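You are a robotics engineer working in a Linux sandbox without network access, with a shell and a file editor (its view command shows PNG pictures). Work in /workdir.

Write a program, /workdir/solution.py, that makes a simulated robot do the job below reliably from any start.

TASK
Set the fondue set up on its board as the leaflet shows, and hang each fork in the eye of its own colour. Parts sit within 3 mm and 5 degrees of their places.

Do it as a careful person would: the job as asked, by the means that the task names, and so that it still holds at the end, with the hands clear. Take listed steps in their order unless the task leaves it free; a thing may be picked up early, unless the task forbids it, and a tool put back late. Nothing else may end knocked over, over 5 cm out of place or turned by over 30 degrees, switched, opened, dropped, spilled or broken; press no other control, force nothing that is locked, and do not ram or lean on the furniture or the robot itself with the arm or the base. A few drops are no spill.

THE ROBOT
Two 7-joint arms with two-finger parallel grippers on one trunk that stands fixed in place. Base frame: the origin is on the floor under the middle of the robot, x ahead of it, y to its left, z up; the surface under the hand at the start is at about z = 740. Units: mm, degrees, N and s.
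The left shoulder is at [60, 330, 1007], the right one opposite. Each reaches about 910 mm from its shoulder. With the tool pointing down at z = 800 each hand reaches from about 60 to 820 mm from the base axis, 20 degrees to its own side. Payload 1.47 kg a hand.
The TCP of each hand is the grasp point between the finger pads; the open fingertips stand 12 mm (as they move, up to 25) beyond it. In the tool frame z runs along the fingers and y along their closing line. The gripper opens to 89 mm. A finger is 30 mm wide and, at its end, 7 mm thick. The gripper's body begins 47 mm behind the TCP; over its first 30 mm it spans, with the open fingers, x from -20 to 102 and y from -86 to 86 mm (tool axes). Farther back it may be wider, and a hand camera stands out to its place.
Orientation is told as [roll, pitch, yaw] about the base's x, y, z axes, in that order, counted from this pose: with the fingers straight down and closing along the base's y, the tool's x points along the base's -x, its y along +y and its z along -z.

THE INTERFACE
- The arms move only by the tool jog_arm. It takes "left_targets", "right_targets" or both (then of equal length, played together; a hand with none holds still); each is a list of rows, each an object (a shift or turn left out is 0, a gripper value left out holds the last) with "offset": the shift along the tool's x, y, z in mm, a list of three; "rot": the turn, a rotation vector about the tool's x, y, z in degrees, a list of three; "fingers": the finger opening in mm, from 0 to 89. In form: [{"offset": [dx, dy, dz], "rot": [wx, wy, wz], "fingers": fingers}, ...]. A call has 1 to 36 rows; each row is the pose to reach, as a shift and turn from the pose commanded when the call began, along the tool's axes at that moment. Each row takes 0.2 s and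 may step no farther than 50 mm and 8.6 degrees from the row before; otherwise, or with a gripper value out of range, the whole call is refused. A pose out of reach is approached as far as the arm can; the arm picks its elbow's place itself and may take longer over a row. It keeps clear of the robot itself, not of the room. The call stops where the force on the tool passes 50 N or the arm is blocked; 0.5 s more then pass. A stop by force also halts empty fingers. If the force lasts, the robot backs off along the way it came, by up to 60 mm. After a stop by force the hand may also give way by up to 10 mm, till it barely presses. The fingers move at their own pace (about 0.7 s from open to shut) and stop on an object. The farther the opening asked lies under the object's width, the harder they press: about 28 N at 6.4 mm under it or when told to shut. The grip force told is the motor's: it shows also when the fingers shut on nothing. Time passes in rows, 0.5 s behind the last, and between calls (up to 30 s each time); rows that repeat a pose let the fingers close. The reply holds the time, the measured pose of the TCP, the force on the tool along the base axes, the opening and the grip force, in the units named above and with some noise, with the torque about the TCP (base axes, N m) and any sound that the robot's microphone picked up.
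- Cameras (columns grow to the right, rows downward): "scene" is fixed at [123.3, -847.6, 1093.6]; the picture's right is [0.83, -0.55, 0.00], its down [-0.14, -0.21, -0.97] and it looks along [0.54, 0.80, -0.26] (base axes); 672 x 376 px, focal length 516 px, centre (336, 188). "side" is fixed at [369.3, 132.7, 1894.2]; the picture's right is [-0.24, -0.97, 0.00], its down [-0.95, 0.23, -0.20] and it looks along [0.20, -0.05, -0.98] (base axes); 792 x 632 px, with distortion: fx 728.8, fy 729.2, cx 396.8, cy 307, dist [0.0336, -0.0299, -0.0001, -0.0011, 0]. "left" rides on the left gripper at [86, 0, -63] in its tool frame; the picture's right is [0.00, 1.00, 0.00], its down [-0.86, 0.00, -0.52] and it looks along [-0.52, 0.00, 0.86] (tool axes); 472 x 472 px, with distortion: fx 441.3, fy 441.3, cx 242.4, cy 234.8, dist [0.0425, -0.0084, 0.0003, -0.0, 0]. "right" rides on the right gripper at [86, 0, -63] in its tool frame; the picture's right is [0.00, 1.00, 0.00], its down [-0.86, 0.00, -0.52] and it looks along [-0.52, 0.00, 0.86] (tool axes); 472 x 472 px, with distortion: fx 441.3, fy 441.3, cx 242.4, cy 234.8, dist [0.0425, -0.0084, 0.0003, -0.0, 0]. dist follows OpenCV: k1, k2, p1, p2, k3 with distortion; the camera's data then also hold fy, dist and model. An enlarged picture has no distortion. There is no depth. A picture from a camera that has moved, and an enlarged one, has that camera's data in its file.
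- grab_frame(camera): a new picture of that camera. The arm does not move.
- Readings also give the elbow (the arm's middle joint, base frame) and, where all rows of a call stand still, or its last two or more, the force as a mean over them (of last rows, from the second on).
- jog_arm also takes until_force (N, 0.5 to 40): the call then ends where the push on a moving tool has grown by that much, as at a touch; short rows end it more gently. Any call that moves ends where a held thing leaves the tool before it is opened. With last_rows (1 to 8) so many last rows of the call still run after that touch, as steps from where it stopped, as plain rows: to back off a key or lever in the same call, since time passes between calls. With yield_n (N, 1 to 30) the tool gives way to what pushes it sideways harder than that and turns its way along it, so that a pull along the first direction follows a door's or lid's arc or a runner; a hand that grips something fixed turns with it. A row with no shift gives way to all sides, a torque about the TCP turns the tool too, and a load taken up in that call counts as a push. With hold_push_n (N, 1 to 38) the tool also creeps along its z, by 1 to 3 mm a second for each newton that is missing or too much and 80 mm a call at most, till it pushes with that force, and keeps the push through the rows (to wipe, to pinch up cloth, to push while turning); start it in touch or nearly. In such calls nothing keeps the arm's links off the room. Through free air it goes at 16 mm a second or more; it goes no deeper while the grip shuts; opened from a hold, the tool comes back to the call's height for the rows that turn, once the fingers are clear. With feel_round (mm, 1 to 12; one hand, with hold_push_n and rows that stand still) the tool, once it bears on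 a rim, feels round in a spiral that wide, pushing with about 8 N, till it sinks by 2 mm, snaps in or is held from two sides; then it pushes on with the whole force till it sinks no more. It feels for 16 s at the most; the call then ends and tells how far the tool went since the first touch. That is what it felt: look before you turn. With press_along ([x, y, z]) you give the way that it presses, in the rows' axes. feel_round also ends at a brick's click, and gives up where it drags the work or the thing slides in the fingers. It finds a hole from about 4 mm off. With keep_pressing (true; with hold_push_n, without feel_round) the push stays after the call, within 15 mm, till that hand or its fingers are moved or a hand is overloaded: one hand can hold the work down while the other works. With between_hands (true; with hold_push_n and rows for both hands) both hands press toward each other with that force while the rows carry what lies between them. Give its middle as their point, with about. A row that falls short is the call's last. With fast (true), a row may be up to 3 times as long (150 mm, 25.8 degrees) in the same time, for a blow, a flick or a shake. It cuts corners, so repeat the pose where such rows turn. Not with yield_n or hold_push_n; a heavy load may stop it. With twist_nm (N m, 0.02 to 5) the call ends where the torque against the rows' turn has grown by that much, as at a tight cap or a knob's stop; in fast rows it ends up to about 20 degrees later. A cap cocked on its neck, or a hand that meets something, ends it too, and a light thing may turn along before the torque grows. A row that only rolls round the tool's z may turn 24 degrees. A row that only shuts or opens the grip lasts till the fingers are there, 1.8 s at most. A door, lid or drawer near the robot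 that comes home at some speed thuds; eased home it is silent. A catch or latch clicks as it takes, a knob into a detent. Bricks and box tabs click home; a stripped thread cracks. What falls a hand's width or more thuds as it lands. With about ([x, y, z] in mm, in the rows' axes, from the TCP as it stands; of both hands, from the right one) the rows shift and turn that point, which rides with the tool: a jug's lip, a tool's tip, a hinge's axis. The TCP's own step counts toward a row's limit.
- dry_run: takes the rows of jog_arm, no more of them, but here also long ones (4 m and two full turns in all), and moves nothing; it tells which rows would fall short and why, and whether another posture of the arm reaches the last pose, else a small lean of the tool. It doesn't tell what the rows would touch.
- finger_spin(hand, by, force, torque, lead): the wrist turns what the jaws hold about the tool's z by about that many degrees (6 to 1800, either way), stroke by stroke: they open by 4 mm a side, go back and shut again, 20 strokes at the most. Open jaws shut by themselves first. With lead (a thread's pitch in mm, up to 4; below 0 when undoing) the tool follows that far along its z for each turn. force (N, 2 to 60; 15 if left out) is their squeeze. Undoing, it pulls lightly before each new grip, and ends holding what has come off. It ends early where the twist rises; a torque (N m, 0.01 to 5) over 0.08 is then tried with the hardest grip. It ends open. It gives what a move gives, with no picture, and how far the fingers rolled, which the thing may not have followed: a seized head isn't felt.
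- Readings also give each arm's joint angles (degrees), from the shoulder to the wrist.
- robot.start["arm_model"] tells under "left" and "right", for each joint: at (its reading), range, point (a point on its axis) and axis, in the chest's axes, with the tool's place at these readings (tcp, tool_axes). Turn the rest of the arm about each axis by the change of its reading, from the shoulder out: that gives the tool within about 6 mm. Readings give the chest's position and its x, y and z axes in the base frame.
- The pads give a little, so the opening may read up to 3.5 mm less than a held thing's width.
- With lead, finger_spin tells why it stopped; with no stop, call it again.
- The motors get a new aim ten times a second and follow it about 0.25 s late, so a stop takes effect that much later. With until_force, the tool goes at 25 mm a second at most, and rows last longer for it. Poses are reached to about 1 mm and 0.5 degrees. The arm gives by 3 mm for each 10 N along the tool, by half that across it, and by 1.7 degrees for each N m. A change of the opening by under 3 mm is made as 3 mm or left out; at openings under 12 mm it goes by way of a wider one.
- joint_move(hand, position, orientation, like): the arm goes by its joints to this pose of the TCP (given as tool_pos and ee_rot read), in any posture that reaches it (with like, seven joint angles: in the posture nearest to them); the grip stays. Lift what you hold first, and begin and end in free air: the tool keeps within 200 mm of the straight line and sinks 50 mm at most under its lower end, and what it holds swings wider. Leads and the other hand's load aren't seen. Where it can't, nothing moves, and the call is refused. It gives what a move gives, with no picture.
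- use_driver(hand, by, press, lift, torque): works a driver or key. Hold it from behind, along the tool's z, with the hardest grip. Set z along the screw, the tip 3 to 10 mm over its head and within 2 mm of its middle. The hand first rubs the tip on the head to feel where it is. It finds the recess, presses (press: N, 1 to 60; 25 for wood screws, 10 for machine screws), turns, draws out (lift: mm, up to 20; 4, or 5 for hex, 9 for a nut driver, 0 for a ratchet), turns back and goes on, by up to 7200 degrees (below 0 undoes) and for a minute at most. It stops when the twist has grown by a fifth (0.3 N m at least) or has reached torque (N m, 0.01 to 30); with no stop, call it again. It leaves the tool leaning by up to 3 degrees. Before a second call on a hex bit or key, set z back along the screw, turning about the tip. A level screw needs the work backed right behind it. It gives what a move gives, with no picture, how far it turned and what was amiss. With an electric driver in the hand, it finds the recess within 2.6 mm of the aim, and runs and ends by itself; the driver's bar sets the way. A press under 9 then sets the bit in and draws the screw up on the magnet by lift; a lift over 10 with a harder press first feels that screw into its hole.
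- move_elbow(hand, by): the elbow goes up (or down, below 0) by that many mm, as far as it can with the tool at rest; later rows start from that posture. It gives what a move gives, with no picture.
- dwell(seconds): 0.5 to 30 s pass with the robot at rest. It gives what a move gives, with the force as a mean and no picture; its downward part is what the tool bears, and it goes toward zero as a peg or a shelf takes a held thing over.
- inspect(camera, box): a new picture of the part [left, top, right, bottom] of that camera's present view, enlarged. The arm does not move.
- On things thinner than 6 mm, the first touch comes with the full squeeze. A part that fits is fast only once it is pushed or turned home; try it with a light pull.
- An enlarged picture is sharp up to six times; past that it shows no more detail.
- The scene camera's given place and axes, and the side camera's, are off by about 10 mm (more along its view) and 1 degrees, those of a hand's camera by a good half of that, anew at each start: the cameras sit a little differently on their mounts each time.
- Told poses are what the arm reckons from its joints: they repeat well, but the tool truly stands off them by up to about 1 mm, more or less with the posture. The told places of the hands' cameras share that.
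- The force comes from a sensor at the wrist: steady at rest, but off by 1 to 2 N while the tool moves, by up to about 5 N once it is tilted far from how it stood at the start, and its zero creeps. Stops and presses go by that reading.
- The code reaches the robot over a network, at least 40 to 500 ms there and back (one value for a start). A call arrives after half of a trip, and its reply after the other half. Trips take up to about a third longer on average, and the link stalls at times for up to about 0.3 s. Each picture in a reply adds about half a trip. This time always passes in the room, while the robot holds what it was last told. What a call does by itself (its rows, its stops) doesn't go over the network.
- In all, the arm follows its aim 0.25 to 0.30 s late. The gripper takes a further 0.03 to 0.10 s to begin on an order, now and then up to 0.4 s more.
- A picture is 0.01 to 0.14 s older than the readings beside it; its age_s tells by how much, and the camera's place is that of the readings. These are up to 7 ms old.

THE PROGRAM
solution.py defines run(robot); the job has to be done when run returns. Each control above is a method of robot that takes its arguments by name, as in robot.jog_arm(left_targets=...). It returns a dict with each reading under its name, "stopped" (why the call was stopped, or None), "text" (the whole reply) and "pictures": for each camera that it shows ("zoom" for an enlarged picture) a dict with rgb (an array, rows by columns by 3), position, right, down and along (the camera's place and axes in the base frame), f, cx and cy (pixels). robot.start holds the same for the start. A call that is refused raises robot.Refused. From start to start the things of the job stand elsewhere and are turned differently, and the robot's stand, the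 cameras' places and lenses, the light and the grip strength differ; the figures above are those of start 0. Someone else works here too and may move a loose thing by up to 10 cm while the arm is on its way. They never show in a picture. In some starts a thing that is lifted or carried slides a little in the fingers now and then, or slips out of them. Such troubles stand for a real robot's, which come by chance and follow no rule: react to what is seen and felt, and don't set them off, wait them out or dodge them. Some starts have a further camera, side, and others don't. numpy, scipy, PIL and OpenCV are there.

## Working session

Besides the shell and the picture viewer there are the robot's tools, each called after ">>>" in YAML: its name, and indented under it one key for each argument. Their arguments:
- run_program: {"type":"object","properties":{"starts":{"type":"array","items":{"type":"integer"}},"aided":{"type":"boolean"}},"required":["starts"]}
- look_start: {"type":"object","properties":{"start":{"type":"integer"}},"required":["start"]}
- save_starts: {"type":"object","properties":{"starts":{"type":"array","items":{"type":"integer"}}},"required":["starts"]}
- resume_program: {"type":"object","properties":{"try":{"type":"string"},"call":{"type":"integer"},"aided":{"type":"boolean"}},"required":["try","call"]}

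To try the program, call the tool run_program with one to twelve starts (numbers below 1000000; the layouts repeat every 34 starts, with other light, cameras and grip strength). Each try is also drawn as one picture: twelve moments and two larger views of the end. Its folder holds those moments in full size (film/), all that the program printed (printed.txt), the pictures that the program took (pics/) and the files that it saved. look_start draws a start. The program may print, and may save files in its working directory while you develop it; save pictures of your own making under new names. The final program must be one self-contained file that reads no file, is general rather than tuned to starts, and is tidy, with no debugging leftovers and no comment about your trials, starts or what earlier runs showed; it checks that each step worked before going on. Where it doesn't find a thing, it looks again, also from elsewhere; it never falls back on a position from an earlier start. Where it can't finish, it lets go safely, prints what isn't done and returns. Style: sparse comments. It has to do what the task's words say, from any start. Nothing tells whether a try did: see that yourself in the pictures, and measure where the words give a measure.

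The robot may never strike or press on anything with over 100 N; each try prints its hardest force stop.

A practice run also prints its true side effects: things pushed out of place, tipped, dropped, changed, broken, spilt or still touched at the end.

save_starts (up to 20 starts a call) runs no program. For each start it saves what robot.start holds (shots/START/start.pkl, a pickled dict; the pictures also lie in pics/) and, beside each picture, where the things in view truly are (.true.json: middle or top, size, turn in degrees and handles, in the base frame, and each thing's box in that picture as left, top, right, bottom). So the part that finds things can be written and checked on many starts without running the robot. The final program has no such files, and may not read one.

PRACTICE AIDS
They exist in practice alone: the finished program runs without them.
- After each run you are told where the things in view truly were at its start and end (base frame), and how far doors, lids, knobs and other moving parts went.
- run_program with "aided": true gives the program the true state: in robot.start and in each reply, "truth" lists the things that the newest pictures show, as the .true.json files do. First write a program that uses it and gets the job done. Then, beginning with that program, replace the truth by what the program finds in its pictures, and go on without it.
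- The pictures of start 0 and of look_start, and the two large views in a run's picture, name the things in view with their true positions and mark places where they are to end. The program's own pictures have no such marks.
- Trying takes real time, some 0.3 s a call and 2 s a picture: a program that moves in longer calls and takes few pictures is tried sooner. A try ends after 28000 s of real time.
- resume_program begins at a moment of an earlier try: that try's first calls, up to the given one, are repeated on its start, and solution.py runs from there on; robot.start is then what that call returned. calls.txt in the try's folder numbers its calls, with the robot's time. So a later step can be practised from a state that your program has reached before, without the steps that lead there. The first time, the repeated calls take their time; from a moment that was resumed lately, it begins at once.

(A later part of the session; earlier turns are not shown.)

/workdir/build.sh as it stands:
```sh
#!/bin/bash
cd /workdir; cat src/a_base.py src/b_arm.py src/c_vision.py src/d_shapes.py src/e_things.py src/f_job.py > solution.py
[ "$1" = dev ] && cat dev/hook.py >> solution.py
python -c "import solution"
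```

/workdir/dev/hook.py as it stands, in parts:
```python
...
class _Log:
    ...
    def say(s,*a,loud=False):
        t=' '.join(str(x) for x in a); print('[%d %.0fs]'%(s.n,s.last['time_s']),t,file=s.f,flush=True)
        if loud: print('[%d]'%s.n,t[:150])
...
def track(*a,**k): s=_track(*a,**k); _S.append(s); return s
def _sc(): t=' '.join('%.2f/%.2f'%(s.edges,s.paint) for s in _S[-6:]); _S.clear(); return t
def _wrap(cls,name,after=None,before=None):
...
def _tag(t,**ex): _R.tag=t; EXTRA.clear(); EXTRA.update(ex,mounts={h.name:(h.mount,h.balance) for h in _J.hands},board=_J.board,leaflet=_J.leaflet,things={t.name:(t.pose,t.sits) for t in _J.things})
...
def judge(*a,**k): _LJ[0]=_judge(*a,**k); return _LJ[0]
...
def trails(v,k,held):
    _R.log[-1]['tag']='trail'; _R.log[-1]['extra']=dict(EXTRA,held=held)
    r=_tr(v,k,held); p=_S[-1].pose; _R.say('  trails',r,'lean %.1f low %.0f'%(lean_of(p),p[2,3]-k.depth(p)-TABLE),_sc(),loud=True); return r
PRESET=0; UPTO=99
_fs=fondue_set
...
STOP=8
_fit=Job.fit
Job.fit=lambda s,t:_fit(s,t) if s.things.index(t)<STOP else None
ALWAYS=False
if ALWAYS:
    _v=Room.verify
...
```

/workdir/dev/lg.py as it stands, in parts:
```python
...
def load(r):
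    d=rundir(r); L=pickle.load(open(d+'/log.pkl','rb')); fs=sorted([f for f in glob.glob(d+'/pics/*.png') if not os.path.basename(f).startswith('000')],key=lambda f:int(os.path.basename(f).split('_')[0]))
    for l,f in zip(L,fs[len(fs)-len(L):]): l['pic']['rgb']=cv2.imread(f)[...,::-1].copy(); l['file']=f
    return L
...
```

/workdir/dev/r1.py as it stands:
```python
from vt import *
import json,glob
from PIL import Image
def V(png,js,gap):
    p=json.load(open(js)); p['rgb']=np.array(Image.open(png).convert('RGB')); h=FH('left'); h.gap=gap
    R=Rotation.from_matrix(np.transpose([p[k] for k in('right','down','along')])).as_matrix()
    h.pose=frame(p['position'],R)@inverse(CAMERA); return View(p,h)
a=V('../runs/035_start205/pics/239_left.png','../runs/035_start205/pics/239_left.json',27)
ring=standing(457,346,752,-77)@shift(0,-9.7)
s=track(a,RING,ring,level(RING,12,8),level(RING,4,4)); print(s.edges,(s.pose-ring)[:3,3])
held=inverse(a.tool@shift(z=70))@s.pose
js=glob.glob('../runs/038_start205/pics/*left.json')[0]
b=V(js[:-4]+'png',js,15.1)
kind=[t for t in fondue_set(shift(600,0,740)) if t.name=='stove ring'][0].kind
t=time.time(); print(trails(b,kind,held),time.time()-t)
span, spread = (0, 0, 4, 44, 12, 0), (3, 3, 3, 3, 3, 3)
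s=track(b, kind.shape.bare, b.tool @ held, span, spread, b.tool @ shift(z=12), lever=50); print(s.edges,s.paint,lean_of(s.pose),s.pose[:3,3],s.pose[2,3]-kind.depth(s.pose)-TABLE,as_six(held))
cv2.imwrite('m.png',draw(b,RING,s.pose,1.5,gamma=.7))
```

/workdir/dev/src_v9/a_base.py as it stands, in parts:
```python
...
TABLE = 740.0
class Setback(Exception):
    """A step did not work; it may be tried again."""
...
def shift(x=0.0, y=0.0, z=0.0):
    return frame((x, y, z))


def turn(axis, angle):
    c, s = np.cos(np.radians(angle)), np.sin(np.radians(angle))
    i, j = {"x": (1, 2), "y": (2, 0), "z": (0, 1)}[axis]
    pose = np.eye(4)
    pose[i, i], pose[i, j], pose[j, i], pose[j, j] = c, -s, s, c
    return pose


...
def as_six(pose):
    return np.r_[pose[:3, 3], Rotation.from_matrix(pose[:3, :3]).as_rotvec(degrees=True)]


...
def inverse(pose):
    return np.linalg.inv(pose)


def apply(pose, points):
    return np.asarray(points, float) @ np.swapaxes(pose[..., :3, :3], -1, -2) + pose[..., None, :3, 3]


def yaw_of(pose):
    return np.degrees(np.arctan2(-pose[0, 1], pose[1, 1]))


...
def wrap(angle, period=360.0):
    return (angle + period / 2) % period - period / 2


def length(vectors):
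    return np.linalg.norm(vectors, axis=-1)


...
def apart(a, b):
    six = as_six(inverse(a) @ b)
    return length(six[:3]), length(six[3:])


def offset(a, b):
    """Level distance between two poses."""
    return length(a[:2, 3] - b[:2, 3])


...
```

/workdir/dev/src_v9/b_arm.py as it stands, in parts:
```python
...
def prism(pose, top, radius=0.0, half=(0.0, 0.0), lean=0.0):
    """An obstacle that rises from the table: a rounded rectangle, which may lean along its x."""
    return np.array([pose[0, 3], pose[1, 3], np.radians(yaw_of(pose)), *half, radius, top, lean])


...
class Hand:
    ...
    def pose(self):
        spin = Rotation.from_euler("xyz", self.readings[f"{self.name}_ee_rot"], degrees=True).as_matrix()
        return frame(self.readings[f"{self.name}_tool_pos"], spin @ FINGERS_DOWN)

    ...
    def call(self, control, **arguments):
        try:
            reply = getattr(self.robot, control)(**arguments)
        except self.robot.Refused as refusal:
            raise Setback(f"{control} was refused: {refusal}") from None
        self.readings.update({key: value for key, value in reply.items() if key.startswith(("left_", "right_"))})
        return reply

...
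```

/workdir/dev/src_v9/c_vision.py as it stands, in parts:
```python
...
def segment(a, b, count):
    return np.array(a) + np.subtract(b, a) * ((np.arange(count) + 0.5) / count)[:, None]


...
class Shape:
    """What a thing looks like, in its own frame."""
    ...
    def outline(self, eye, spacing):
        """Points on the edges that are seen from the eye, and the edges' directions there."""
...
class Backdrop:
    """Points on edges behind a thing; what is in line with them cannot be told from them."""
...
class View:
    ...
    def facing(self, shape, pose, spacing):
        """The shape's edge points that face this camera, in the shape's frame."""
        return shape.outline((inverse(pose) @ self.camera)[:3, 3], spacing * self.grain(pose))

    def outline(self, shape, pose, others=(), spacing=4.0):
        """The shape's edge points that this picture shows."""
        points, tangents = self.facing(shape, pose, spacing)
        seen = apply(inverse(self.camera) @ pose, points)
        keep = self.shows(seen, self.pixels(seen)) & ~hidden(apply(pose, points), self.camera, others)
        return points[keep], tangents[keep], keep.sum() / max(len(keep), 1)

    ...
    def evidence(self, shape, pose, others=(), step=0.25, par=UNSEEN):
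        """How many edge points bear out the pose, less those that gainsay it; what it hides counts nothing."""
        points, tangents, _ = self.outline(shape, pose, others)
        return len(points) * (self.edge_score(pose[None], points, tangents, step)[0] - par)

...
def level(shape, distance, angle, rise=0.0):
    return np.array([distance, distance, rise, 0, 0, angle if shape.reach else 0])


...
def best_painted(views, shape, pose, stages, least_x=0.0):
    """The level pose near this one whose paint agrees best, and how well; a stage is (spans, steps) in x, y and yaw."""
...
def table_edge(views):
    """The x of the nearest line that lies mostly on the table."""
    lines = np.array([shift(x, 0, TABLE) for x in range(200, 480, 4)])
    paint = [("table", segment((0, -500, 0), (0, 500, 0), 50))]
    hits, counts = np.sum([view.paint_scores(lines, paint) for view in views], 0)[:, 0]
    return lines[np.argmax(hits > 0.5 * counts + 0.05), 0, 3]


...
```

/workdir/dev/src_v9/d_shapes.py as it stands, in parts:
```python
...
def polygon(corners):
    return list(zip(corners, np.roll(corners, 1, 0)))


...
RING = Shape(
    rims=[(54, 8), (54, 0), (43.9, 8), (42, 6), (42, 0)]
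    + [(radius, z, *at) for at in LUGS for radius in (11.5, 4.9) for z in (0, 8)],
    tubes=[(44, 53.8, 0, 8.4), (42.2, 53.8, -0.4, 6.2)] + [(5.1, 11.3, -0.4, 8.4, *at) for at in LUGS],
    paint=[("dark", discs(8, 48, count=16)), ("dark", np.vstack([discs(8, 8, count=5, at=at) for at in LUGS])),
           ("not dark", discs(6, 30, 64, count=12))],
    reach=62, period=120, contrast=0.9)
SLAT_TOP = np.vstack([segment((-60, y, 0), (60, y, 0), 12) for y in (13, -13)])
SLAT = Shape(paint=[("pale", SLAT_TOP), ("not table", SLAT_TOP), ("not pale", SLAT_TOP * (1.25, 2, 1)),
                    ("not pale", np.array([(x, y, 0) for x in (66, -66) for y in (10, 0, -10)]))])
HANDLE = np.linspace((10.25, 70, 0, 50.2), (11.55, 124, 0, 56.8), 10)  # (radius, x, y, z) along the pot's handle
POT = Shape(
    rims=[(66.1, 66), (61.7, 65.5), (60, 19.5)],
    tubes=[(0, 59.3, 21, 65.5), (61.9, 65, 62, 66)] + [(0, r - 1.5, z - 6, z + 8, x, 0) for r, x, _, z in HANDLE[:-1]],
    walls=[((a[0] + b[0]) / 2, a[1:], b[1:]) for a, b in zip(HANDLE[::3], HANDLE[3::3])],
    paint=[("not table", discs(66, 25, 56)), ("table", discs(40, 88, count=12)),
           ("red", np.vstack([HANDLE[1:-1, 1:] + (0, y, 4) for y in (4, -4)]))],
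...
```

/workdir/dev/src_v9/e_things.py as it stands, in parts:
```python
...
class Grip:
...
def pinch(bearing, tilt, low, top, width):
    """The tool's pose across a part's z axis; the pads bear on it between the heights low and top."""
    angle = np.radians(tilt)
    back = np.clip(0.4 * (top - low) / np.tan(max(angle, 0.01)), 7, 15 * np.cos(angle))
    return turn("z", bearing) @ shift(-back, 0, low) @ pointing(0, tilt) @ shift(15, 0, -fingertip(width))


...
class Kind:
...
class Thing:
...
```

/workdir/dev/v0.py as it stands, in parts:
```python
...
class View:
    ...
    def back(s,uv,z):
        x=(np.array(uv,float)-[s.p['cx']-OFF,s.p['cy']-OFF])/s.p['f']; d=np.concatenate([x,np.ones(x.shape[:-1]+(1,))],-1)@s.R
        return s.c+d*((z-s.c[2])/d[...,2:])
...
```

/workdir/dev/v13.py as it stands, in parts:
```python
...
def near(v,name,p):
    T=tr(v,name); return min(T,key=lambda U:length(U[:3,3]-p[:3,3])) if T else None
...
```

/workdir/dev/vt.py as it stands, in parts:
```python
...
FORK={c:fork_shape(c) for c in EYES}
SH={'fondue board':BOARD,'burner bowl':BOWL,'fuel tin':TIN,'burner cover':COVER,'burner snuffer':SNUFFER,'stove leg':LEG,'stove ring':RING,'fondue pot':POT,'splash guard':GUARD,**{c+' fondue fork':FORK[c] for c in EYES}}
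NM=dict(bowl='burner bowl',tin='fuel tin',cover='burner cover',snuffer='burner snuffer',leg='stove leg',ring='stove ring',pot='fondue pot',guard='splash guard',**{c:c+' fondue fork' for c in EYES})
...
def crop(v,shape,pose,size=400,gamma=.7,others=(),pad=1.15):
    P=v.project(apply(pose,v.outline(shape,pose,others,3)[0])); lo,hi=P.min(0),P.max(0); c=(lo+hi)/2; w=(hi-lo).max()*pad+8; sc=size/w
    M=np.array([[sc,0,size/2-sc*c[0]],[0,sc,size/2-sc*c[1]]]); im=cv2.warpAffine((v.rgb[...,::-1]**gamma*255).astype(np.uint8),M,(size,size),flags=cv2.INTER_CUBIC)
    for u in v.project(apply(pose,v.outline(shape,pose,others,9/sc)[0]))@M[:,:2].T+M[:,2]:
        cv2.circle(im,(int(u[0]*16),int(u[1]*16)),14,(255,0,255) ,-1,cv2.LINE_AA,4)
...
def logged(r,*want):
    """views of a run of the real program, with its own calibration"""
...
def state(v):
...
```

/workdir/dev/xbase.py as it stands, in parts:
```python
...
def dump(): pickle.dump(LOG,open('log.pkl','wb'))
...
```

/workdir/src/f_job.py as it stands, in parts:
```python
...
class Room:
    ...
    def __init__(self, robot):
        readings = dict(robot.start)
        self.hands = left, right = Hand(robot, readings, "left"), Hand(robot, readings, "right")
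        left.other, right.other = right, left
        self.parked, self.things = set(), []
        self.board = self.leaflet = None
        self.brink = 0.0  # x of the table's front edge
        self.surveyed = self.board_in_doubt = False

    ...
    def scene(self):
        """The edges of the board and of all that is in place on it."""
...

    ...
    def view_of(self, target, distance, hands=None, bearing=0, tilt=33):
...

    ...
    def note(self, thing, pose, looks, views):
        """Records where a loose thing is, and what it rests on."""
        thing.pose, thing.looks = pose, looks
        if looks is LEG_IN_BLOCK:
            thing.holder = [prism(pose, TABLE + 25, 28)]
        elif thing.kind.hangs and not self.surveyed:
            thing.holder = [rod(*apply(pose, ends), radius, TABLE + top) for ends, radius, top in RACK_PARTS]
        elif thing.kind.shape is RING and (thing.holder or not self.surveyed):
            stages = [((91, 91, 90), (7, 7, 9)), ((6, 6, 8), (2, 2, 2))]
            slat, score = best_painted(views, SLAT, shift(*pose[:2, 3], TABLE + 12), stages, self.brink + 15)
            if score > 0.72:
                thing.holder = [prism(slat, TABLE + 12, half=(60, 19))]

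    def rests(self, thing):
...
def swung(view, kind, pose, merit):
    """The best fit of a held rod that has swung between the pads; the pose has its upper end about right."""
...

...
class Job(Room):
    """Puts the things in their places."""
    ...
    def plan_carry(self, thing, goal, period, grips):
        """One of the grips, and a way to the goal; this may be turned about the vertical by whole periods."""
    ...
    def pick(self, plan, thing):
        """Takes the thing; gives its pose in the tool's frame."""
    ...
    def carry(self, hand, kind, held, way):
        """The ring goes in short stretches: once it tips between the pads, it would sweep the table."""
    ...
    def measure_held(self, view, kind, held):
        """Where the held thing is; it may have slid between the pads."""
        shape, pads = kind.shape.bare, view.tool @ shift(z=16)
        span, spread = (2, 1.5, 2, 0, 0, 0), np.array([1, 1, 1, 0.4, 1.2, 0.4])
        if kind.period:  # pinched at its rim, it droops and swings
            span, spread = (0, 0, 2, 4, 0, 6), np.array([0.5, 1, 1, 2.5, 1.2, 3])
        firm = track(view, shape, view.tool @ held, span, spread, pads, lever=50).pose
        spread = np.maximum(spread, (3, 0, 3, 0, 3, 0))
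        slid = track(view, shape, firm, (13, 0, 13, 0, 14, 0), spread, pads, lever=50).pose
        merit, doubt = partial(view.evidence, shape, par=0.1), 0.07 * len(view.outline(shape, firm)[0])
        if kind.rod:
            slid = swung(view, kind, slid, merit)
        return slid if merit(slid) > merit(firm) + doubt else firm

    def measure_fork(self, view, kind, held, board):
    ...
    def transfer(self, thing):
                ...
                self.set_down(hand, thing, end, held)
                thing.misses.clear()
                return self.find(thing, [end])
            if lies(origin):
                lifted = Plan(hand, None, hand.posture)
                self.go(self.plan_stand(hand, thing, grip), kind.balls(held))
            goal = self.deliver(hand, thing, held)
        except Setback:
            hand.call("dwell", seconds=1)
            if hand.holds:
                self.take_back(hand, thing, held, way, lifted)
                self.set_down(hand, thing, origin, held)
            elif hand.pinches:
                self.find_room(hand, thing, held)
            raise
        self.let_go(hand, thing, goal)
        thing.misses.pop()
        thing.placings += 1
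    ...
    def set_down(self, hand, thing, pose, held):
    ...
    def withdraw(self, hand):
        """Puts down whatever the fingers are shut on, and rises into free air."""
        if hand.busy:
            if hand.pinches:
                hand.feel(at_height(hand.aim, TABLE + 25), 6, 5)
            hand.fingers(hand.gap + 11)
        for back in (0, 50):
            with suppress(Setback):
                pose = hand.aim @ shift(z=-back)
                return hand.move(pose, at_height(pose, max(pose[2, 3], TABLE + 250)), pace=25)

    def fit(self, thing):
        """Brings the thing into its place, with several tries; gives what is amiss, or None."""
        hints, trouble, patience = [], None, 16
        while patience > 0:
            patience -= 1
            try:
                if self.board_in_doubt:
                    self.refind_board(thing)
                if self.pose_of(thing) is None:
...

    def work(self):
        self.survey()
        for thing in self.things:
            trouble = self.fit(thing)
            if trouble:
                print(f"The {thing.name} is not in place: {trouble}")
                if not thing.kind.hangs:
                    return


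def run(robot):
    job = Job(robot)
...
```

```bash
cd /workdir/dev && sed -i "s/h=FH('left'); h.gap=gap/h=FH('left'); h.gap=gap; h.mount,h.balance=load_last('..\/runs\/039_start205')['mounts']['left']/" r1.py && OMP_NUM_THREADS=1 python r1.py; grep -n -B9 -A6 'nothing bears' ../runs/039_start133/out.txt | cut -c1-220
```

```text
0.6334962216309316 [ 0.66 -1.35  0.  ]
True 0.23456883430480957
0.6813355112836419 0.740056037902832 25.16249339735195 [467.89 285.45 770.52] -0.9393396344321445 [  0.26 -46.73  16.7  179.86  -0.45   0.33]
26-[109 216s]   sight 0.74/0.97 0.74/0.97 0.61/1.00 held moved [ 0.  -0.1  0.1 -0.1 -0.   0. ]  board [-0.2  0. ] -0.4 err[-3.4  0.   0. ]
27-[111 221s]   lower 1.0 [0.0, 0.2, -0.3]
28-[114 225s]   verify burner cover True 0.79/1.00 0.88/1.00 0.89/1.00 [0.1 0.3 0. ] err[ 0.4 -0.  -0. ]
29-[114 225s] snuffer right tilt 24 margin 12
30-[120 236s]   confirm 0.72/0.87 err[1.  0.4 0. ]
31-[122 238s]   confirm 0.73/0.87 err[0.9 1.5 0. ]
32-[125 244s]   picked gap 15.7 force 28.2
33-[128 254s]   sight 0.48/0.94 0.40/0.88 0.59/1.00 held moved [13.7 -3.9 -7.9 -0.5 -1.9 -0. ] SLID board [-0.1 -0.2] 0.7 err[-0.4 -0.1  0. ]
34-[130 256s]   sight 0.21/0.98 0.34/0.59 0.62/1.00 held moved [12.9 -5.3 -6.9 -1.9 -7.2 -0. ] SLID board [-0.2 -0.1] 0.6 err[-0.4  0.   0. ]
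35:[132 262s]   SETBACK hover snuffer in lower: nothing bears it in its place 
36-[139 283s]   set down snuffer [ 734.9 -371.5  740. ] lean 0
37-[162 320s]   examine snuffer 8 [ 731. -371.  753.] e0.87 p0.88 lean 0 err[ 0.  -0.4 -0. ] 
38-[162 320s]   found snuffer loose rel [476.4  53.3 -54. ] lean 0.0 yaw 87.9 err[ 0.  -0.4 -0. ] 
39-[162 320s] snuffer right tilt 24 margin 30
40-[170 335s]   confirm 0.75/0.80 err[ 0.7 -0.6  0. ]
41-[172 338s]   confirm 0.79/0.81 err[0.4 0.  0. ]
```

View /workdir/dev/m.png

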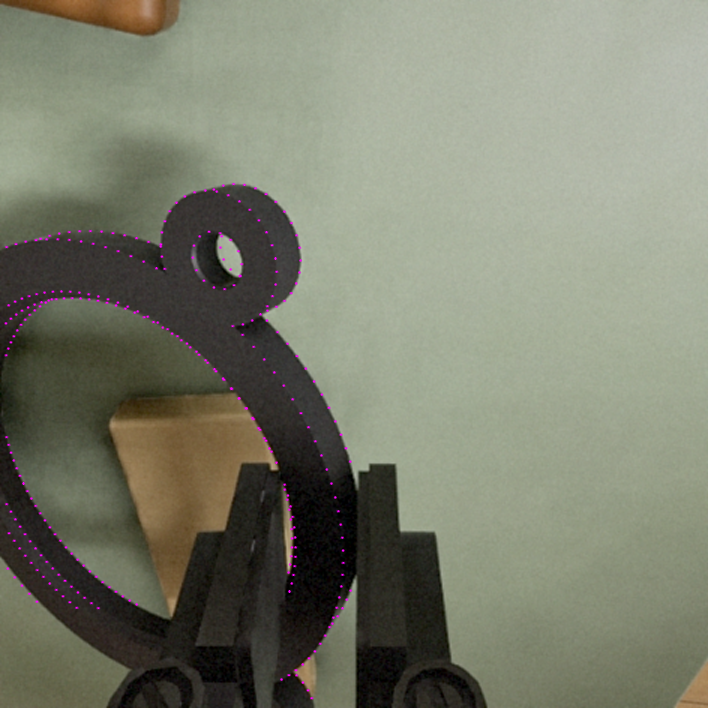

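```bash
cd /workdir/dev && cat > r2.py <<'E'
from vt import *
V=logged('../runs/039_start133','snuffer')
ims=[]
for v in V:
    if v.tag.split()[0] in('sight','hover'):
        J,T=state(v); k=T['snuffer'].kind; held=v.l['extra']['held']
        p=J.measure_held(v,k,held); t=[x for x in v.l['truth'] if 'snuffer' in x['name']]
        print(v.tag,v.l['call'],as_six(held),as_six(inverse(v.tool@held)@p),[(x['centre'],x['tilt']) for x in t],(v.tool@held@shift(z=12))[:3,3],(p@shift(z=12))[:3,3],judge(v,k.shape.bare,p).edges,judge(v,k.shape.bare,v.tool@held).edges)
        ims.append(np.vstack([crop(v,k.shape,q,340,pad=2) for q in (v.tool@held,p)]))
cv2.imwrite('m.png',np.hstack(ims))
E
OMP_NUM_THREADS=1 python r2.py
```

```text
sight snuffer 128 [ -11.13   -0.     40.16 -171.51   22.46  -36.59] [13.73 -3.86 -7.94 -0.53 -1.91 -0.01] [([664.0, 101.0, 848.0], 1)] [664.69 101.25 847.36] [666.24 114.96 839.34] 0.39592942494536026 0.23077301285085713
hover snuffer 130 [  -1.35    0.18   53.23 -172.38   22.57  -33.67] [12.87 -5.25 -6.9  -1.94 -7.25 -0.  ] [([663.0, 87.0, 831.0], 2)] [664.78 101.05 822.63] [667.78 113.05 815.66] 0.33668348124734865 0.05178148937059088
sight snuffer 178 [-10.79  -0.    39.98 154.86  64.27  33.11] [-0.4  -0.08  0.12  0.08 -0.09  0.  ] [([666.0, 100.0, 927.0], 1)] [665.27 100.38 927.55] [664.84 100.43 927.67] 0.5733543959651279 0.4794632895297484
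hover snuffer 180 [-11.06  -0.22  39.73 154.93  64.3   32.95] [-0.04 -0.    0.65 -0.39  0.38 -0.  ] [([665.0, 100.0, 822.0], 0)] [664.12 101.05 821.92] [664.18 101.11 822.57] 0.5567062195917212 0.561913771473498
```

View /workdir/dev/m.png

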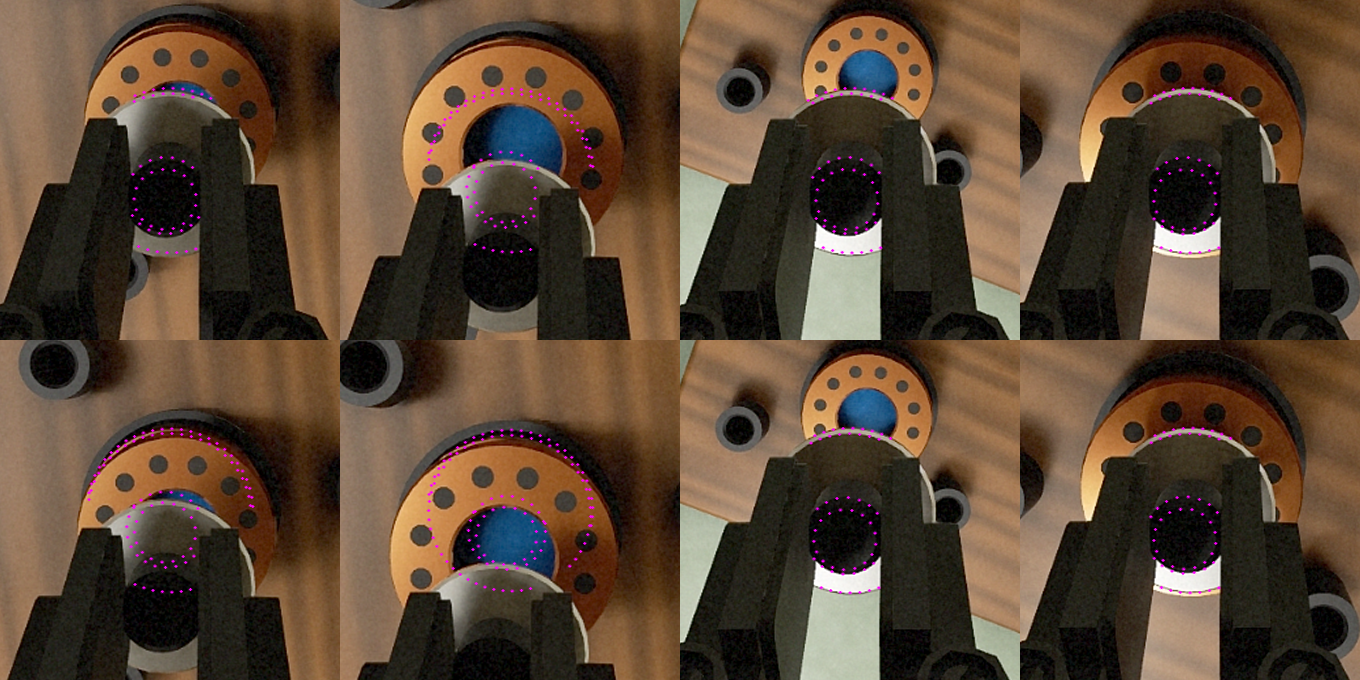

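```bash
cd /workdir/dev && cat > r3.py <<'E'
from vt import *
import glob
out=[]
for r in sorted(sum([glob.glob('../runs/%s*'%n) for n in sys.argv[2:]],[])):
    try: V=logged(r,'sight','hover')
    except Exception as e: print(r,e); continue
    for v in V:
        n=v.tag.split()[1]
        if 'fork' in n: continue
        J,T=state(v); k=T[n].kind; held=v.l['extra']['held']; view=v; kind=k
        shape, pads = kind.shape.bare, view.tool @ shift(z=16)
        span, spread = (2, 1.5, 2, 0, 0, 0), np.array([1, 1, 1, 0.4, 1.2, 0.4])
        if kind.period: span, spread = (0, 0, 2, 4, 0, 6), np.array([0.5, 1, 1, 2.5, 1.2, 3])
        firm = track(view, shape, view.tool @ held, span, spread, pads, lever=50).pose
        spread = np.maximum(spread, (3, 0, 3, 0, 3, 0))
        slid = track(view, shape, firm, (13, 0, 13, 0, 14, 0), spread, pads, lever=50).pose
        if kind.rod: slid = swung(view, kind, slid, partial(view.evidence, shape, par=0.1))
        B=[(Backdrop(view.facing(J.scene(), J.board, 2)[0]), J.board)]
        tn={'snuffer':'burner snuffer','pot':'fondue pot'}.get(n,'stove leg' if 'leg' in n else n.replace('_',' '))
        mid=lambda p:apply(p,[(30*(k.shape is POT),9.7*(k.shape is RING)*0,np.mean(k.extent))])[0]
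        t=[np.array(x['centre']) for x in v.l['truth'] if x['name']==tn]
        def err(p):
            if not t: return np.nan
            if k.shape is RING: return min(length(apply(p@turn('z',a),[(0,9.7,4)])[0]-c) for c in t for a in (0,120,240))
            return min(length(mid(p)-c) for c in t)
        N=len(view.outline(shape, firm)[0])
        out.append(dict(r=r[8:],tag=v.tag,call=v.l['call'],ef=err(firm),es=err(slid),N=N,d=apart(firm@shift(z=k.centre),slid@shift(z=k.centre)),six=as_six(inverse(pads)@slid@inverse(firm)@pads),
          old=[view.evidence(shape,p,par=.1) for p in(firm,slid)],new=[view.evidence(shape,p,B,par=.1) for p in(firm,slid)],edges=[judge(view,shape,p).edges for p in(firm,slid)],paint=[judge(view,shape,p).paint for p in(firm,slid)]))
pickle.dump(out,open(sys.argv[1],'wb'))
E
(OMP_NUM_THREADS=1 python r3.py r3a.pkl 027 028 029 030 039 & OMP_NUM_THREADS=1 python r3.py r3b.pkl 031 032 033 034; wait)
cat > r4.py <<'E'
import pickle,numpy as np
np.set_printoptions(precision=1,suppress=True,linewidth=200)
O=pickle.load(open('r3a.pkl','rb'))+pickle.load(open('r3b.pkl','rb')); print(len(O))
for o in O:
    a=(o['old'][1]-o['old'][0])/o['N']; b=(o['new'][1]-o['new'][0])/o['N']
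    if (max(a,b)>.03 and (o['d'][0]>1 or o['d'][1]>2.5)) or o['ef']>o['es']+1.5:
        print(o['r'],o['tag'],o['call'],'err %.1f/%.1f'%(o['ef'],o['es']),'old %.2f new %.2f'%(a,b),'e %.2f/%.2f'%tuple(o['edges']),o['six'][[0,2,4]])
E
python r4.py
```

```text
1116
027_start85 hover pot 233 err 3.8/6.1 old 0.02 new 0.05 e 0.76/0.76 [-1.1  2.2  0.2]
027_start86 sight pot 233 err 2.8/2.2 old 0.09 new 0.04 e 0.68/0.75 [0.3 0.1 1.1]
027_start88 sight pot 264 err 1.5/6.7 old 0.08 new 0.05 e 0.65/0.74 [-3.8  6.9  6.7]
027_start90 sight pot 233 err 10.8/9.9 old 0.02 new 0.04 e 0.78/0.81 [-0.4  0.3 -1.1]
028_start80 sight burner_bowl 71 err 1.9/2.0 old 0.04 new 0.03 e 0.74/0.76 [-2.1  3.2  1.8]
028_start91 hover splash_guard 277 err 1.2/12.8 old 0.07 new 0.02 e 0.57/0.44 [-1.7 13.8 11.6]
028_start93 sight pot 335 err 2.2/4.5 old 0.04 new 0.01 e 0.58/0.62 [-1.2  2.3  0.2]
028_start93 hover pot 337 err 2.6/5.8 old 0.06 new 0.05 e 0.65/0.69 [-1.5  3.   0.4]
029_start94 hover leg_2 181 err 1.1/2.5 old 0.03 new -0.02 e 0.54/0.56 [ 1.7 -0.3  3. ]
029_start98 hover leg_1 211 err 0.9/3.0 old 0.05 new -0.09 e 0.46/0.49 [1.8 0.  3.7]
029_start98 hover leg_2 230 err 0.7/2.0 old 0.03 new -0.06 e 0.56/0.56 [1.4 0.1 3.3]
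029_start98 hover leg_3 251 err 0.3/3.5 old 0.05 new -0.05 e 0.55/0.57 [ 2.3 -0.5  3.7]
029_start99 hover leg_2 170 err 1.3/1.6 old 0.09 new -0.01 e 0.46/0.50 [0.9 1.1 4.5]
029_start99 hover leg_3 190 err 0.5/2.8 old 0.08 new -0.00 e 0.49/0.52 [0.2 1.9 5.5]
030_start102 hover leg_3 237 err 1.5/2.8 old 0.04 new 0.02 e 0.52/0.53 [ 1.4 -0.   3. ]
030_start103 hover leg_1 186 err 8.6/5.0 old 0.09 new -0.09 e 0.33/0.38 [ 0.4  2.1 10.6]
030_start103 sight pot 453 err 1.3/3.1 old 0.03 new 0.03 e 0.64/0.68 [ 1.9 -1.7 -2.3]
039_start133 sight snuffer 128 err 0.7/16.6 old 0.10 new -0.36 e 0.48/0.40 [ 8.9 13.8  2.3]
039_start133 hover snuffer 130 err 13.8/30.6 old 0.18 new 0.07 e 0.21/0.34 [ 7.6 13.4  7.6]
039_start135 hover leg_2 188 err 1.6/3.5 old 0.03 new -0.03 e 0.35/0.37 [0.9 0.5 2.7]
039_start205 sight stove_ring 278 err 4.3/1.7 old 0.16 new 0.08 e 0.48/0.65 [-1.8  1.7 -1.1]
031_start108 sight snuffer 156 err 1.8/2.8 old 0.03 new 0.04 e 0.56/0.58 [ 1.5 -1.2 -1.2]
031_start108 hover pot 294 err 1.3/4.2 old 0.11 new 0.04 e 0.53/0.64 [-1.4  3.3  2.5]
032_start112 hover leg_2 202 err 1.1/3.3 old 0.04 new -0.03 e 0.50/0.51 [ 1.8 -0.1  3.7]
032_start113 sight leg_3 262 err 1.0/0.9 old 0.03 new 0.03 e 0.57/0.60 [ 1.  -1.2  0.1]
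032_start113 hover leg_3 264 err 1.3/0.8 old 0.04 new 0.03 e 0.49/0.53 [ 1.1 -1.3  0.1]
033_start113 hover pot 258 err 1.9/0.8 old 0.04 new 0.05 e 0.60/0.62 [-0.8  1.2  0.1]
033_start122 sight pot 232 err 2.4/1.9 old 0.04 new 0.01 e 0.68/0.71 [ 0.7 -1.5 -0.6]
033_start124 hover snuffer 140 err 1.5/2.7 old -0.06 new 0.05 e 0.63/0.59 [ 2.2 -1.6 -3.4]
033_start124 sight pot 243 err 10.8/8.3 old 0.03 new 0.03 e 0.76/0.78 [-1.5  2.5  0.1]
034_start125 sight pot 265 err 0.9/5.1 old 0.05 new 0.00 e 0.56/0.58 [-2.   4.3 -0.5]
034_start128 sight burner_bowl 71 err 1.2/2.5 old 0.03 new 0.03 e 0.66/0.66 [-1.9  3.1  1.9]
034_start128 sight pot 234 err 1.1/1.9 old 0.03 new 0.04 e 0.52/0.56 [ 1.  -1.2 -0.5]
034_start129 sight leg_1 148 err 1.1/2.2 old 0.01 new 0.04 e 0.53/0.53 [ 1.1 -1.1 -0.4]
034_start131 sight leg_1 151 err 0.9/3.9 old 0.04 new -0.08 e 0.43/0.45 [-1.5  4.1  6.2]
```

```bash
cd /workdir && python - <<'E'
p='src/f_job.py'
s=open(p).read()
s=s.replace('''        return slid if merit(slid) > merit(firm) + doubt else firm
''','''        behind = [(Backdrop(view.facing(self.scene(), self.board, 2)[0]), self.board)]
        return slid if merit(slid, behind) > merit(firm, behind) + doubt else firm
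''')
open(p,'w').write(s)
E
grep -l -i 'stove_ring in' runs/0[23]*/out.txt; grep -h -i 'stove_ring in' runs/0[23]*/out.txt | cut -c1-110; python - <<'E'
import glob
from PIL import Image
f=sorted(glob.glob('/workdir/runs/039_start134/film/*.png')); print([x.split('/')[-1] for x in f])
M=Image.new('RGB',(1280,400))
for j,n in enumerate((f[0],f[-1])): M.paste(Image.open(n),(640*j,0))
M.save('/workdir/dev/m.png')
E
```

```text
runs/024_start76/out.txt
runs/025_start84/out.txt
runs/028_start93/out.txt
runs/031_start106/out.txt
runs/039_start134/out.txt
[240 419s]   SETBACK look stove_ring in transfer: slip 
[264 457s]   SETBACK look stove_ring in pick: the fingers met something 11 mm short of it 
[288 502s]   SETBACK look stove_ring in pick: the fingers met something 12 mm short of it 
[309 540s]   SETBACK look stove_ring in pick: the fingers met something 11 mm short of it 
[332 581s]   SETBACK look stove_ring in pick: the fingers met something 11 mm short of it 
[353 618s]   SETBACK look stove_ring in pick: the fingers met something 12 mm short of it 
[377 661s]   SETBACK look stove_ring in pick: the fingers met something 12 mm short of it 
[398 697s]   SETBACK look stove_ring in pick: the fingers met something 11 mm short of it 
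[424 745s]   SETBACK look stove_ring in pick: the fingers met something 9 mm short of it 
[445 782s]   SETBACK look stove_ring in pick: the fingers met something 8 mm short of it 
[469 827s]   SETBACK look stove_ring in pick: the fingers met something 8 mm short of it 
[490 863s]   SETBACK look stove_ring in pick: the fingers met something 11 mm short of it 
[512 902s]   SETBACK look stove_ring in confirm: it is not as it was 0.38/0.85
[533 939s]   SETBACK look stove_ring in pick: the fingers met something 11 mm short of it 
[208 399s]   SETBACK sight stove_ring in sight: the board has been moved 0.15/0.42 0.30/0.47 0.32/1.00
[229 436s]   SETBACK examine stove_ring in examine: the board has been moved 0.47/1.00 0.33/1.00
[318 590s]   SETBACK find stove_ring in find: it is not to be seen 0.15/0.77 0.16/0.71 0.48/0.74 0.25/0.73 0.0
[399 737s]   SETBACK find stove_ring in find: it is not to be seen 0.13/0.77 0.16/0.72 0.48/0.75 0.36/0.55 0.0
[480 883s]   SETBACK find stove_ring in find: it is not to be seen 0.11/0.73 0.13/0.72 0.47/0.75 0.34/0.55 0.1
[560 1028s]   SETBACK find stove_ring in find: it is not to be seen 0.14/0.75 0.12/0.76 0.49/0.74 0.36/0.54 0.
[641 1177s]   SETBACK find stove_ring in find: it is not to be seen 0.14/0.77 0.13/0.72 0.46/0.77 0.34/0.56 0.
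[721 1325s]   SETBACK find stove_ring in find: it is not to be seen 0.14/0.77 0.13/0.72 0.48/0.74 0.34/0.53 0.
[801 1469s]   SETBACK find stove_ring in find: it is not to be seen 0.13/0.79 0.13/0.75 0.48/0.76 0.24/0.62 0.
[880 1605s]   SETBACK find stove_ring in find: it is not to be seen 
[961 1754s]   SETBACK find stove_ring in find: it is not to be seen 0.16/0.72 0.12/0.77 0.49/0.73 0.36/0.54 0.
[1042 1895s]   SETBACK find stove_ring in find: it is not to be seen 0.16/0.71 0.12/0.76 0.47/0.75 0.35/0.56 0
[1122 2038s]   SETBACK find stove_ring in find: it is not to be seen 0.16/0.70 0.14/0.77 0.46/0.76 0.34/0.56 0
[1203 2186s]   SETBACK find stove_ring in find: it is not to be seen 0.15/0.71 0.15/0.77 0.48/0.76 0.35/0.52 0
[236 404s]   SETBACK look stove_ring in transfer: slip 
[256 437s]   SETBACK look stove_ring in confirm: it is not as it was 0.36/0.87
[223 391s]   SETBACK look stove_ring in confirm: it is not as it was 0.35/0.88
[261 421s]   SETBACK examine stove_ring in examine: the left hand fell short by 3 mm and 8 degree 0.33/0.84 0.
[328 526s]   SETBACK examine stove_ring in find: it is not to be seen 0.15/0.66 0.10/0.59 0.09/0.83 0.07/0.61 
[251 513s]   SETBACK look stove_ring in transfer: slip 
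['00_0s.png', '01_25s.png', '02_54s.png', '03_76s.png', '04_101s.png', '05_145s.png', '06_192s.png', '07_246s.png', '08_307s.png', '09_384s.png', '10_501s.png', '11_599s.png']
```

View /workdir/dev/m.png

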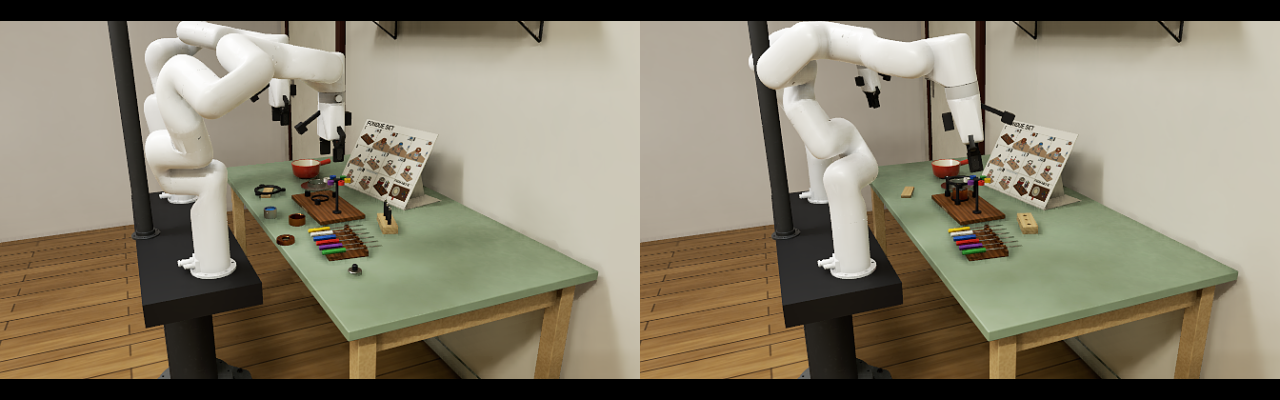

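```bash
cd /workdir && python - <<'E'
def sub(p,*pairs):
    s=open(p).read()
    for a,b in pairs:
        assert s.count(a)==1,a
        s=s.replace(a,b)
    open(p,'w').write(s)
sub('src/d_shapes.py',('''SLAT_TOP = np.vstack([segment((-60, y, 0), (60, y, 0), 12) for y in (13, -13)])
SLAT = Shape(paint=[("pale", SLAT_TOP), ("not table", SLAT_TOP), ("not pale", SLAT_TOP * (1.25, 2, 1)),
                    ("not pale", np.array([(x, y, 0) for x in (66, -66) for y in (10, 0, -10)]))])
''','''SLAT_TOP = np.vstack([segment((-60, y, 12), (60, y, 12), 12) for y in (13, -13)])
SLAT = Shape(  # the ring is laid out on it
    lines=polygon([(60, 19, 12), (60, -19, 12), (-60, -19, 12), (-60, 19, 12)]),
    paint=[("pale", SLAT_TOP), ("not table", SLAT_TOP), ("not pale", SLAT_TOP * (1.25, 2, 1)),
           ("not pale", np.array([(x, y, 12) for x in (66, -66) for y in (10, 0, -10)]))],
    reach=60)
'''))
sub('src/f_job.py',
('''        self.board = self.leaflet = None
''','''        self.board = self.leaflet = None
        self.slat = None  # as it was laid out
'''),
('self.surveyed = self.board_in_doubt = False','self.surveyed = self.board_in_doubt = self.slat_in_doubt = False'),
('''            stages = [((91, 91, 90), (7, 7, 9)), ((6, 6, 8), (2, 2, 2))]
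            slat, score = best_painted(views, SLAT, shift(*pose[:2, 3], TABLE + 12), stages, self.brink + 15)
            if score > 0.72:
                thing.holder = [prism(slat, TABLE + 12, half=(60, 19))]
''','''            with suppress(Setback):
                slat = self.find_slat(views, pose, 91)
                thing.holder = [prism(slat, TABLE + 12, half=(60, 19))]
                self.slat = slat if self.slat is None else self.slat

    def find_slat(self, views, near, span):
        stages = [((span, span, 90), (7, 7, 9)), ((6, 6, 8), (2, 2, 2))]
        slat, score = best_painted(views, SLAT, shift(*near[:2, 3], TABLE), stages, self.brink + 15)
        if score < 0.72:
            raise Setback("the slat is not to be seen")
        return slat
'''),
('''            hand.call("dwell", seconds=1)
''','''            self.slat_in_doubt = self.slat is not None
            hand.call("dwell", seconds=1)
'''),
('''    def work(self):''','''    def put_slat_back(self):
        """A part that slips may knock the ring's slat aside; tells whether it ends where it was laid out."""
        grips = [Grip(0.35 * tilt, pinch(bearing, tilt, 2, 11, 38), 38, 56) for bearing in (0, 180) for tilt in (0, 20)]
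        slat = Thing("slat", Kind(SLAT, 63, (0, 12), 12, 0, grips, []), inverse(self.board) @ self.slat, looks=SLAT)
        next(thing for thing in self.things if thing.kind.shape is RING).holder = []
        for distance in (340, 440) * 4:
            try:
                slat.pose = self.find_slat([self.view_of(self.slat[:3, 3], distance)], self.slat, 182)
                if offset(slat.pose, self.slat) < 35 and abs(wrap(yaw_of(slat.pose) - yaw_of(self.slat), 180)) < 20:
                    return True
                plan = self.plan_carry(slat, self.slat, 180, grips)
                if plan:
                    held, (_, way, end) = self.pick(plan, slat), plan.choice
                    self.carry(plan.hand, slat.kind, held, way)
                    self.set_down(plan.hand, slat, end, held)
            except Setback:
                for hand in set(self.hands) - self.parked:
                    self.withdraw(hand)
        return False

    def work(self):'''),
('''                if not thing.kind.hangs:
                    return
''','''                if not thing.kind.hangs:
                    break
        if self.slat_in_doubt and not self.put_slat_back():
            print("The ring's slat could not be put back.")
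'''))
E
cd dev && cat > r5.py <<'E'
from vt import *
import glob
ims=[]
for r in sorted(glob.glob('../runs/039*')+glob.glob('../runs/034*')+glob.glob('../runs/033*')):
    V=logged(r,'survey','look stove_ring','trail'); S=[v for v in V if v.tag=='survey']
    J,T=state([v for v in V if v.tag!='survey'][0]); J.brink=table_edge(S); ring=T['stove_ring'].pose
    try: s=J.find_slat(S,ring,91)
    except Setback as e: print(r,e); continue
    v=[v for v in V if v.tag!='survey'][0]; f=track(v,SLAT,s,level(SLAT,8,6),level(SLAT,3,2),others=[(RING,ring)])
    print(r[8:],(inverse(ring)@s)[:2,3],'%.0f'%wrap(yaw_of(s)-yaw_of(ring),60),'refined',as_six(inverse(s)@f.pose)[[0,1,5]],'%.2f %.2f'%(f.edges,f.paint))
    if len(ims)<8: ims.append(crop(v,SLAT,f.pose,330,pad=1.4))
cv2.imwrite('m.png',np.vstack([np.hstack(ims[:4]),np.hstack(ims[4:])]))
E
OMP_NUM_THREADS=1 python r5.py
```

```text
033_start113 [ 1.66 -1.11] 0 refined [-1.14  2.57 -0.92] 0.81 0.90
033_start118 [ 3.67 -1.58] 1 refined [ 0.64 -5.31 -0.1 ] 0.83 0.79
033_start119 [ 3.45 -2.02] 2 refined [ 1.39 -4.51 -1.11] 0.77 0.90
033_start120 [ 3.6  -1.75] 0 refined [-0.44 -6.35 -0.78] 0.81 0.75
033_start121 [4.47 0.16] 1 refined [ 2.51 -5.76 -1.22] 0.81 0.88
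033_start122 [ 3.49 -1.96] -1 refined [ 2.84 -4.67  1.73] 0.82 0.89
033_start123 [ 6.22 -1.16] 1 refined [ 1.16 -7.53 -0.9 ] 0.81 0.84
033_start124 [ 3.58 -1.79] -1 refined [ 1.15 -4.53  0.35] 0.76 0.89
034_start125 [ 3.49 -1.96] 1 refined [ 0.62 -3.29  0.15] 0.77 0.91
034_start126 [-0.89  2.68] 1 refined [ 3.61  1.13 -1.13] 0.82 0.90
034_start127 [ 6.27 -0.83] -0 refined [ 5.22 -6.68  0.84] 0.84 0.90
034_start128 [2.7  0.86] 1 refined [ 0.41  3.21 -1.25] 0.82 0.89
034_start129 [-1.69  1.07] 2 refined [ 2.95  0.34 -1.31] 0.81 0.92
034_start130 [ 3.66 -1.62] 0 refined [-2.09 -6.3  -0.99] 0.83 0.90
034_start131 [ 6.24 -1.04] 0 refined [ 2.76 -5.05 -0.08] 0.68 0.87
034_start132 [ 0.78 -2.72] -3 refined [-0.29 -2.37  3.17] 0.71 0.87
039_start133 [12.31 16.75] 3 refined [ 1.26 -1.55 -3.2 ] 0.56 0.89
039_start134 [ 3.64 -1.65] 2 refined [ 1.03  4.31 -1.85] 0.80 0.82
039_start135 [-3.42  2.08] 3 refined [-0.72  2.59 -3.06] 0.66 0.91
039_start205 [ 3.62 -1.69] 1 refined [ 1.13 -4.75 -1.05] 0.73 0.91
```

View /workdir/dev/m.png

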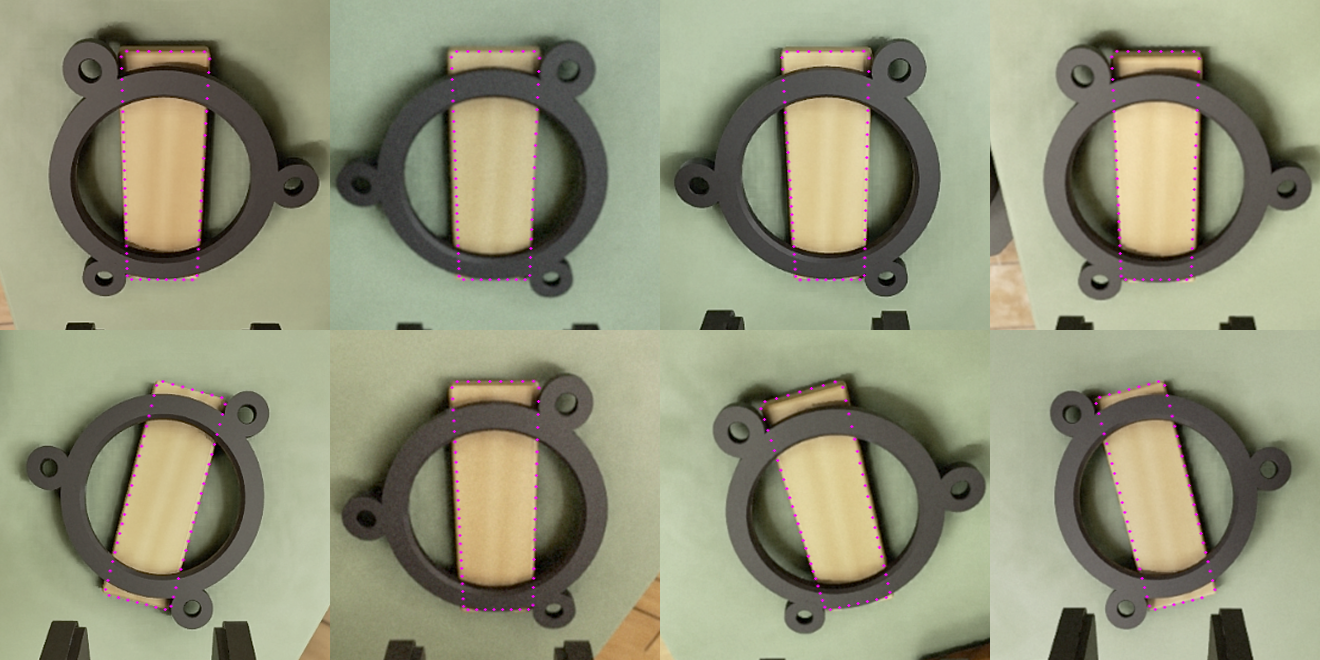

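```bash
cd /workdir && python - <<'E'
h=open('dev/hook.py').read()
h=h.replace("""STOP=8
_fit=Job.fit
Job.fit=lambda s,t:_fit(s,t) if s.things.index(t)<STOP else None
""","""ONLY=range(4,10); FAKE=True
_fit=Job.fit
Job.fit=lambda s,t:_fit(s,t) if s.things.index(t) in ONLY else None
_wrap(Room,'find_slat',lambda s,r,v,n,sp:_R.say('  slat',r[:2,3],'%.0f'%yaw_of(r),loud=True))
_wrap(Job,'put_slat_back',lambda s,r:_R.say('  put back',r,s.slat[:2,3],'%.0f'%yaw_of(s.slat),loud=True),lambda s:_tag('slat'))
if FAKE:
    _n=[0]; _tr2=trails; _pb=Job.put_slat_back
    def trails(v,k,held):
        _n[0]+=1; return _tr2(v,k,held) or _n[0]==1+int(_J.board[0,3])%2
    def _pb2(s):
        s.slat=shift(50,55)@s.slat@turn('z',65); return _pb(s)
    Job.put_slat_back=_pb2
""").replace("_sc(),loud=True); return r\nPRESET","_sc(),loud=r); return r\nPRESET")
open('dev/hook.py','w').write(h)
E
./build.sh dev; awk 'length>120' src/*
```

```text
(no output)
```

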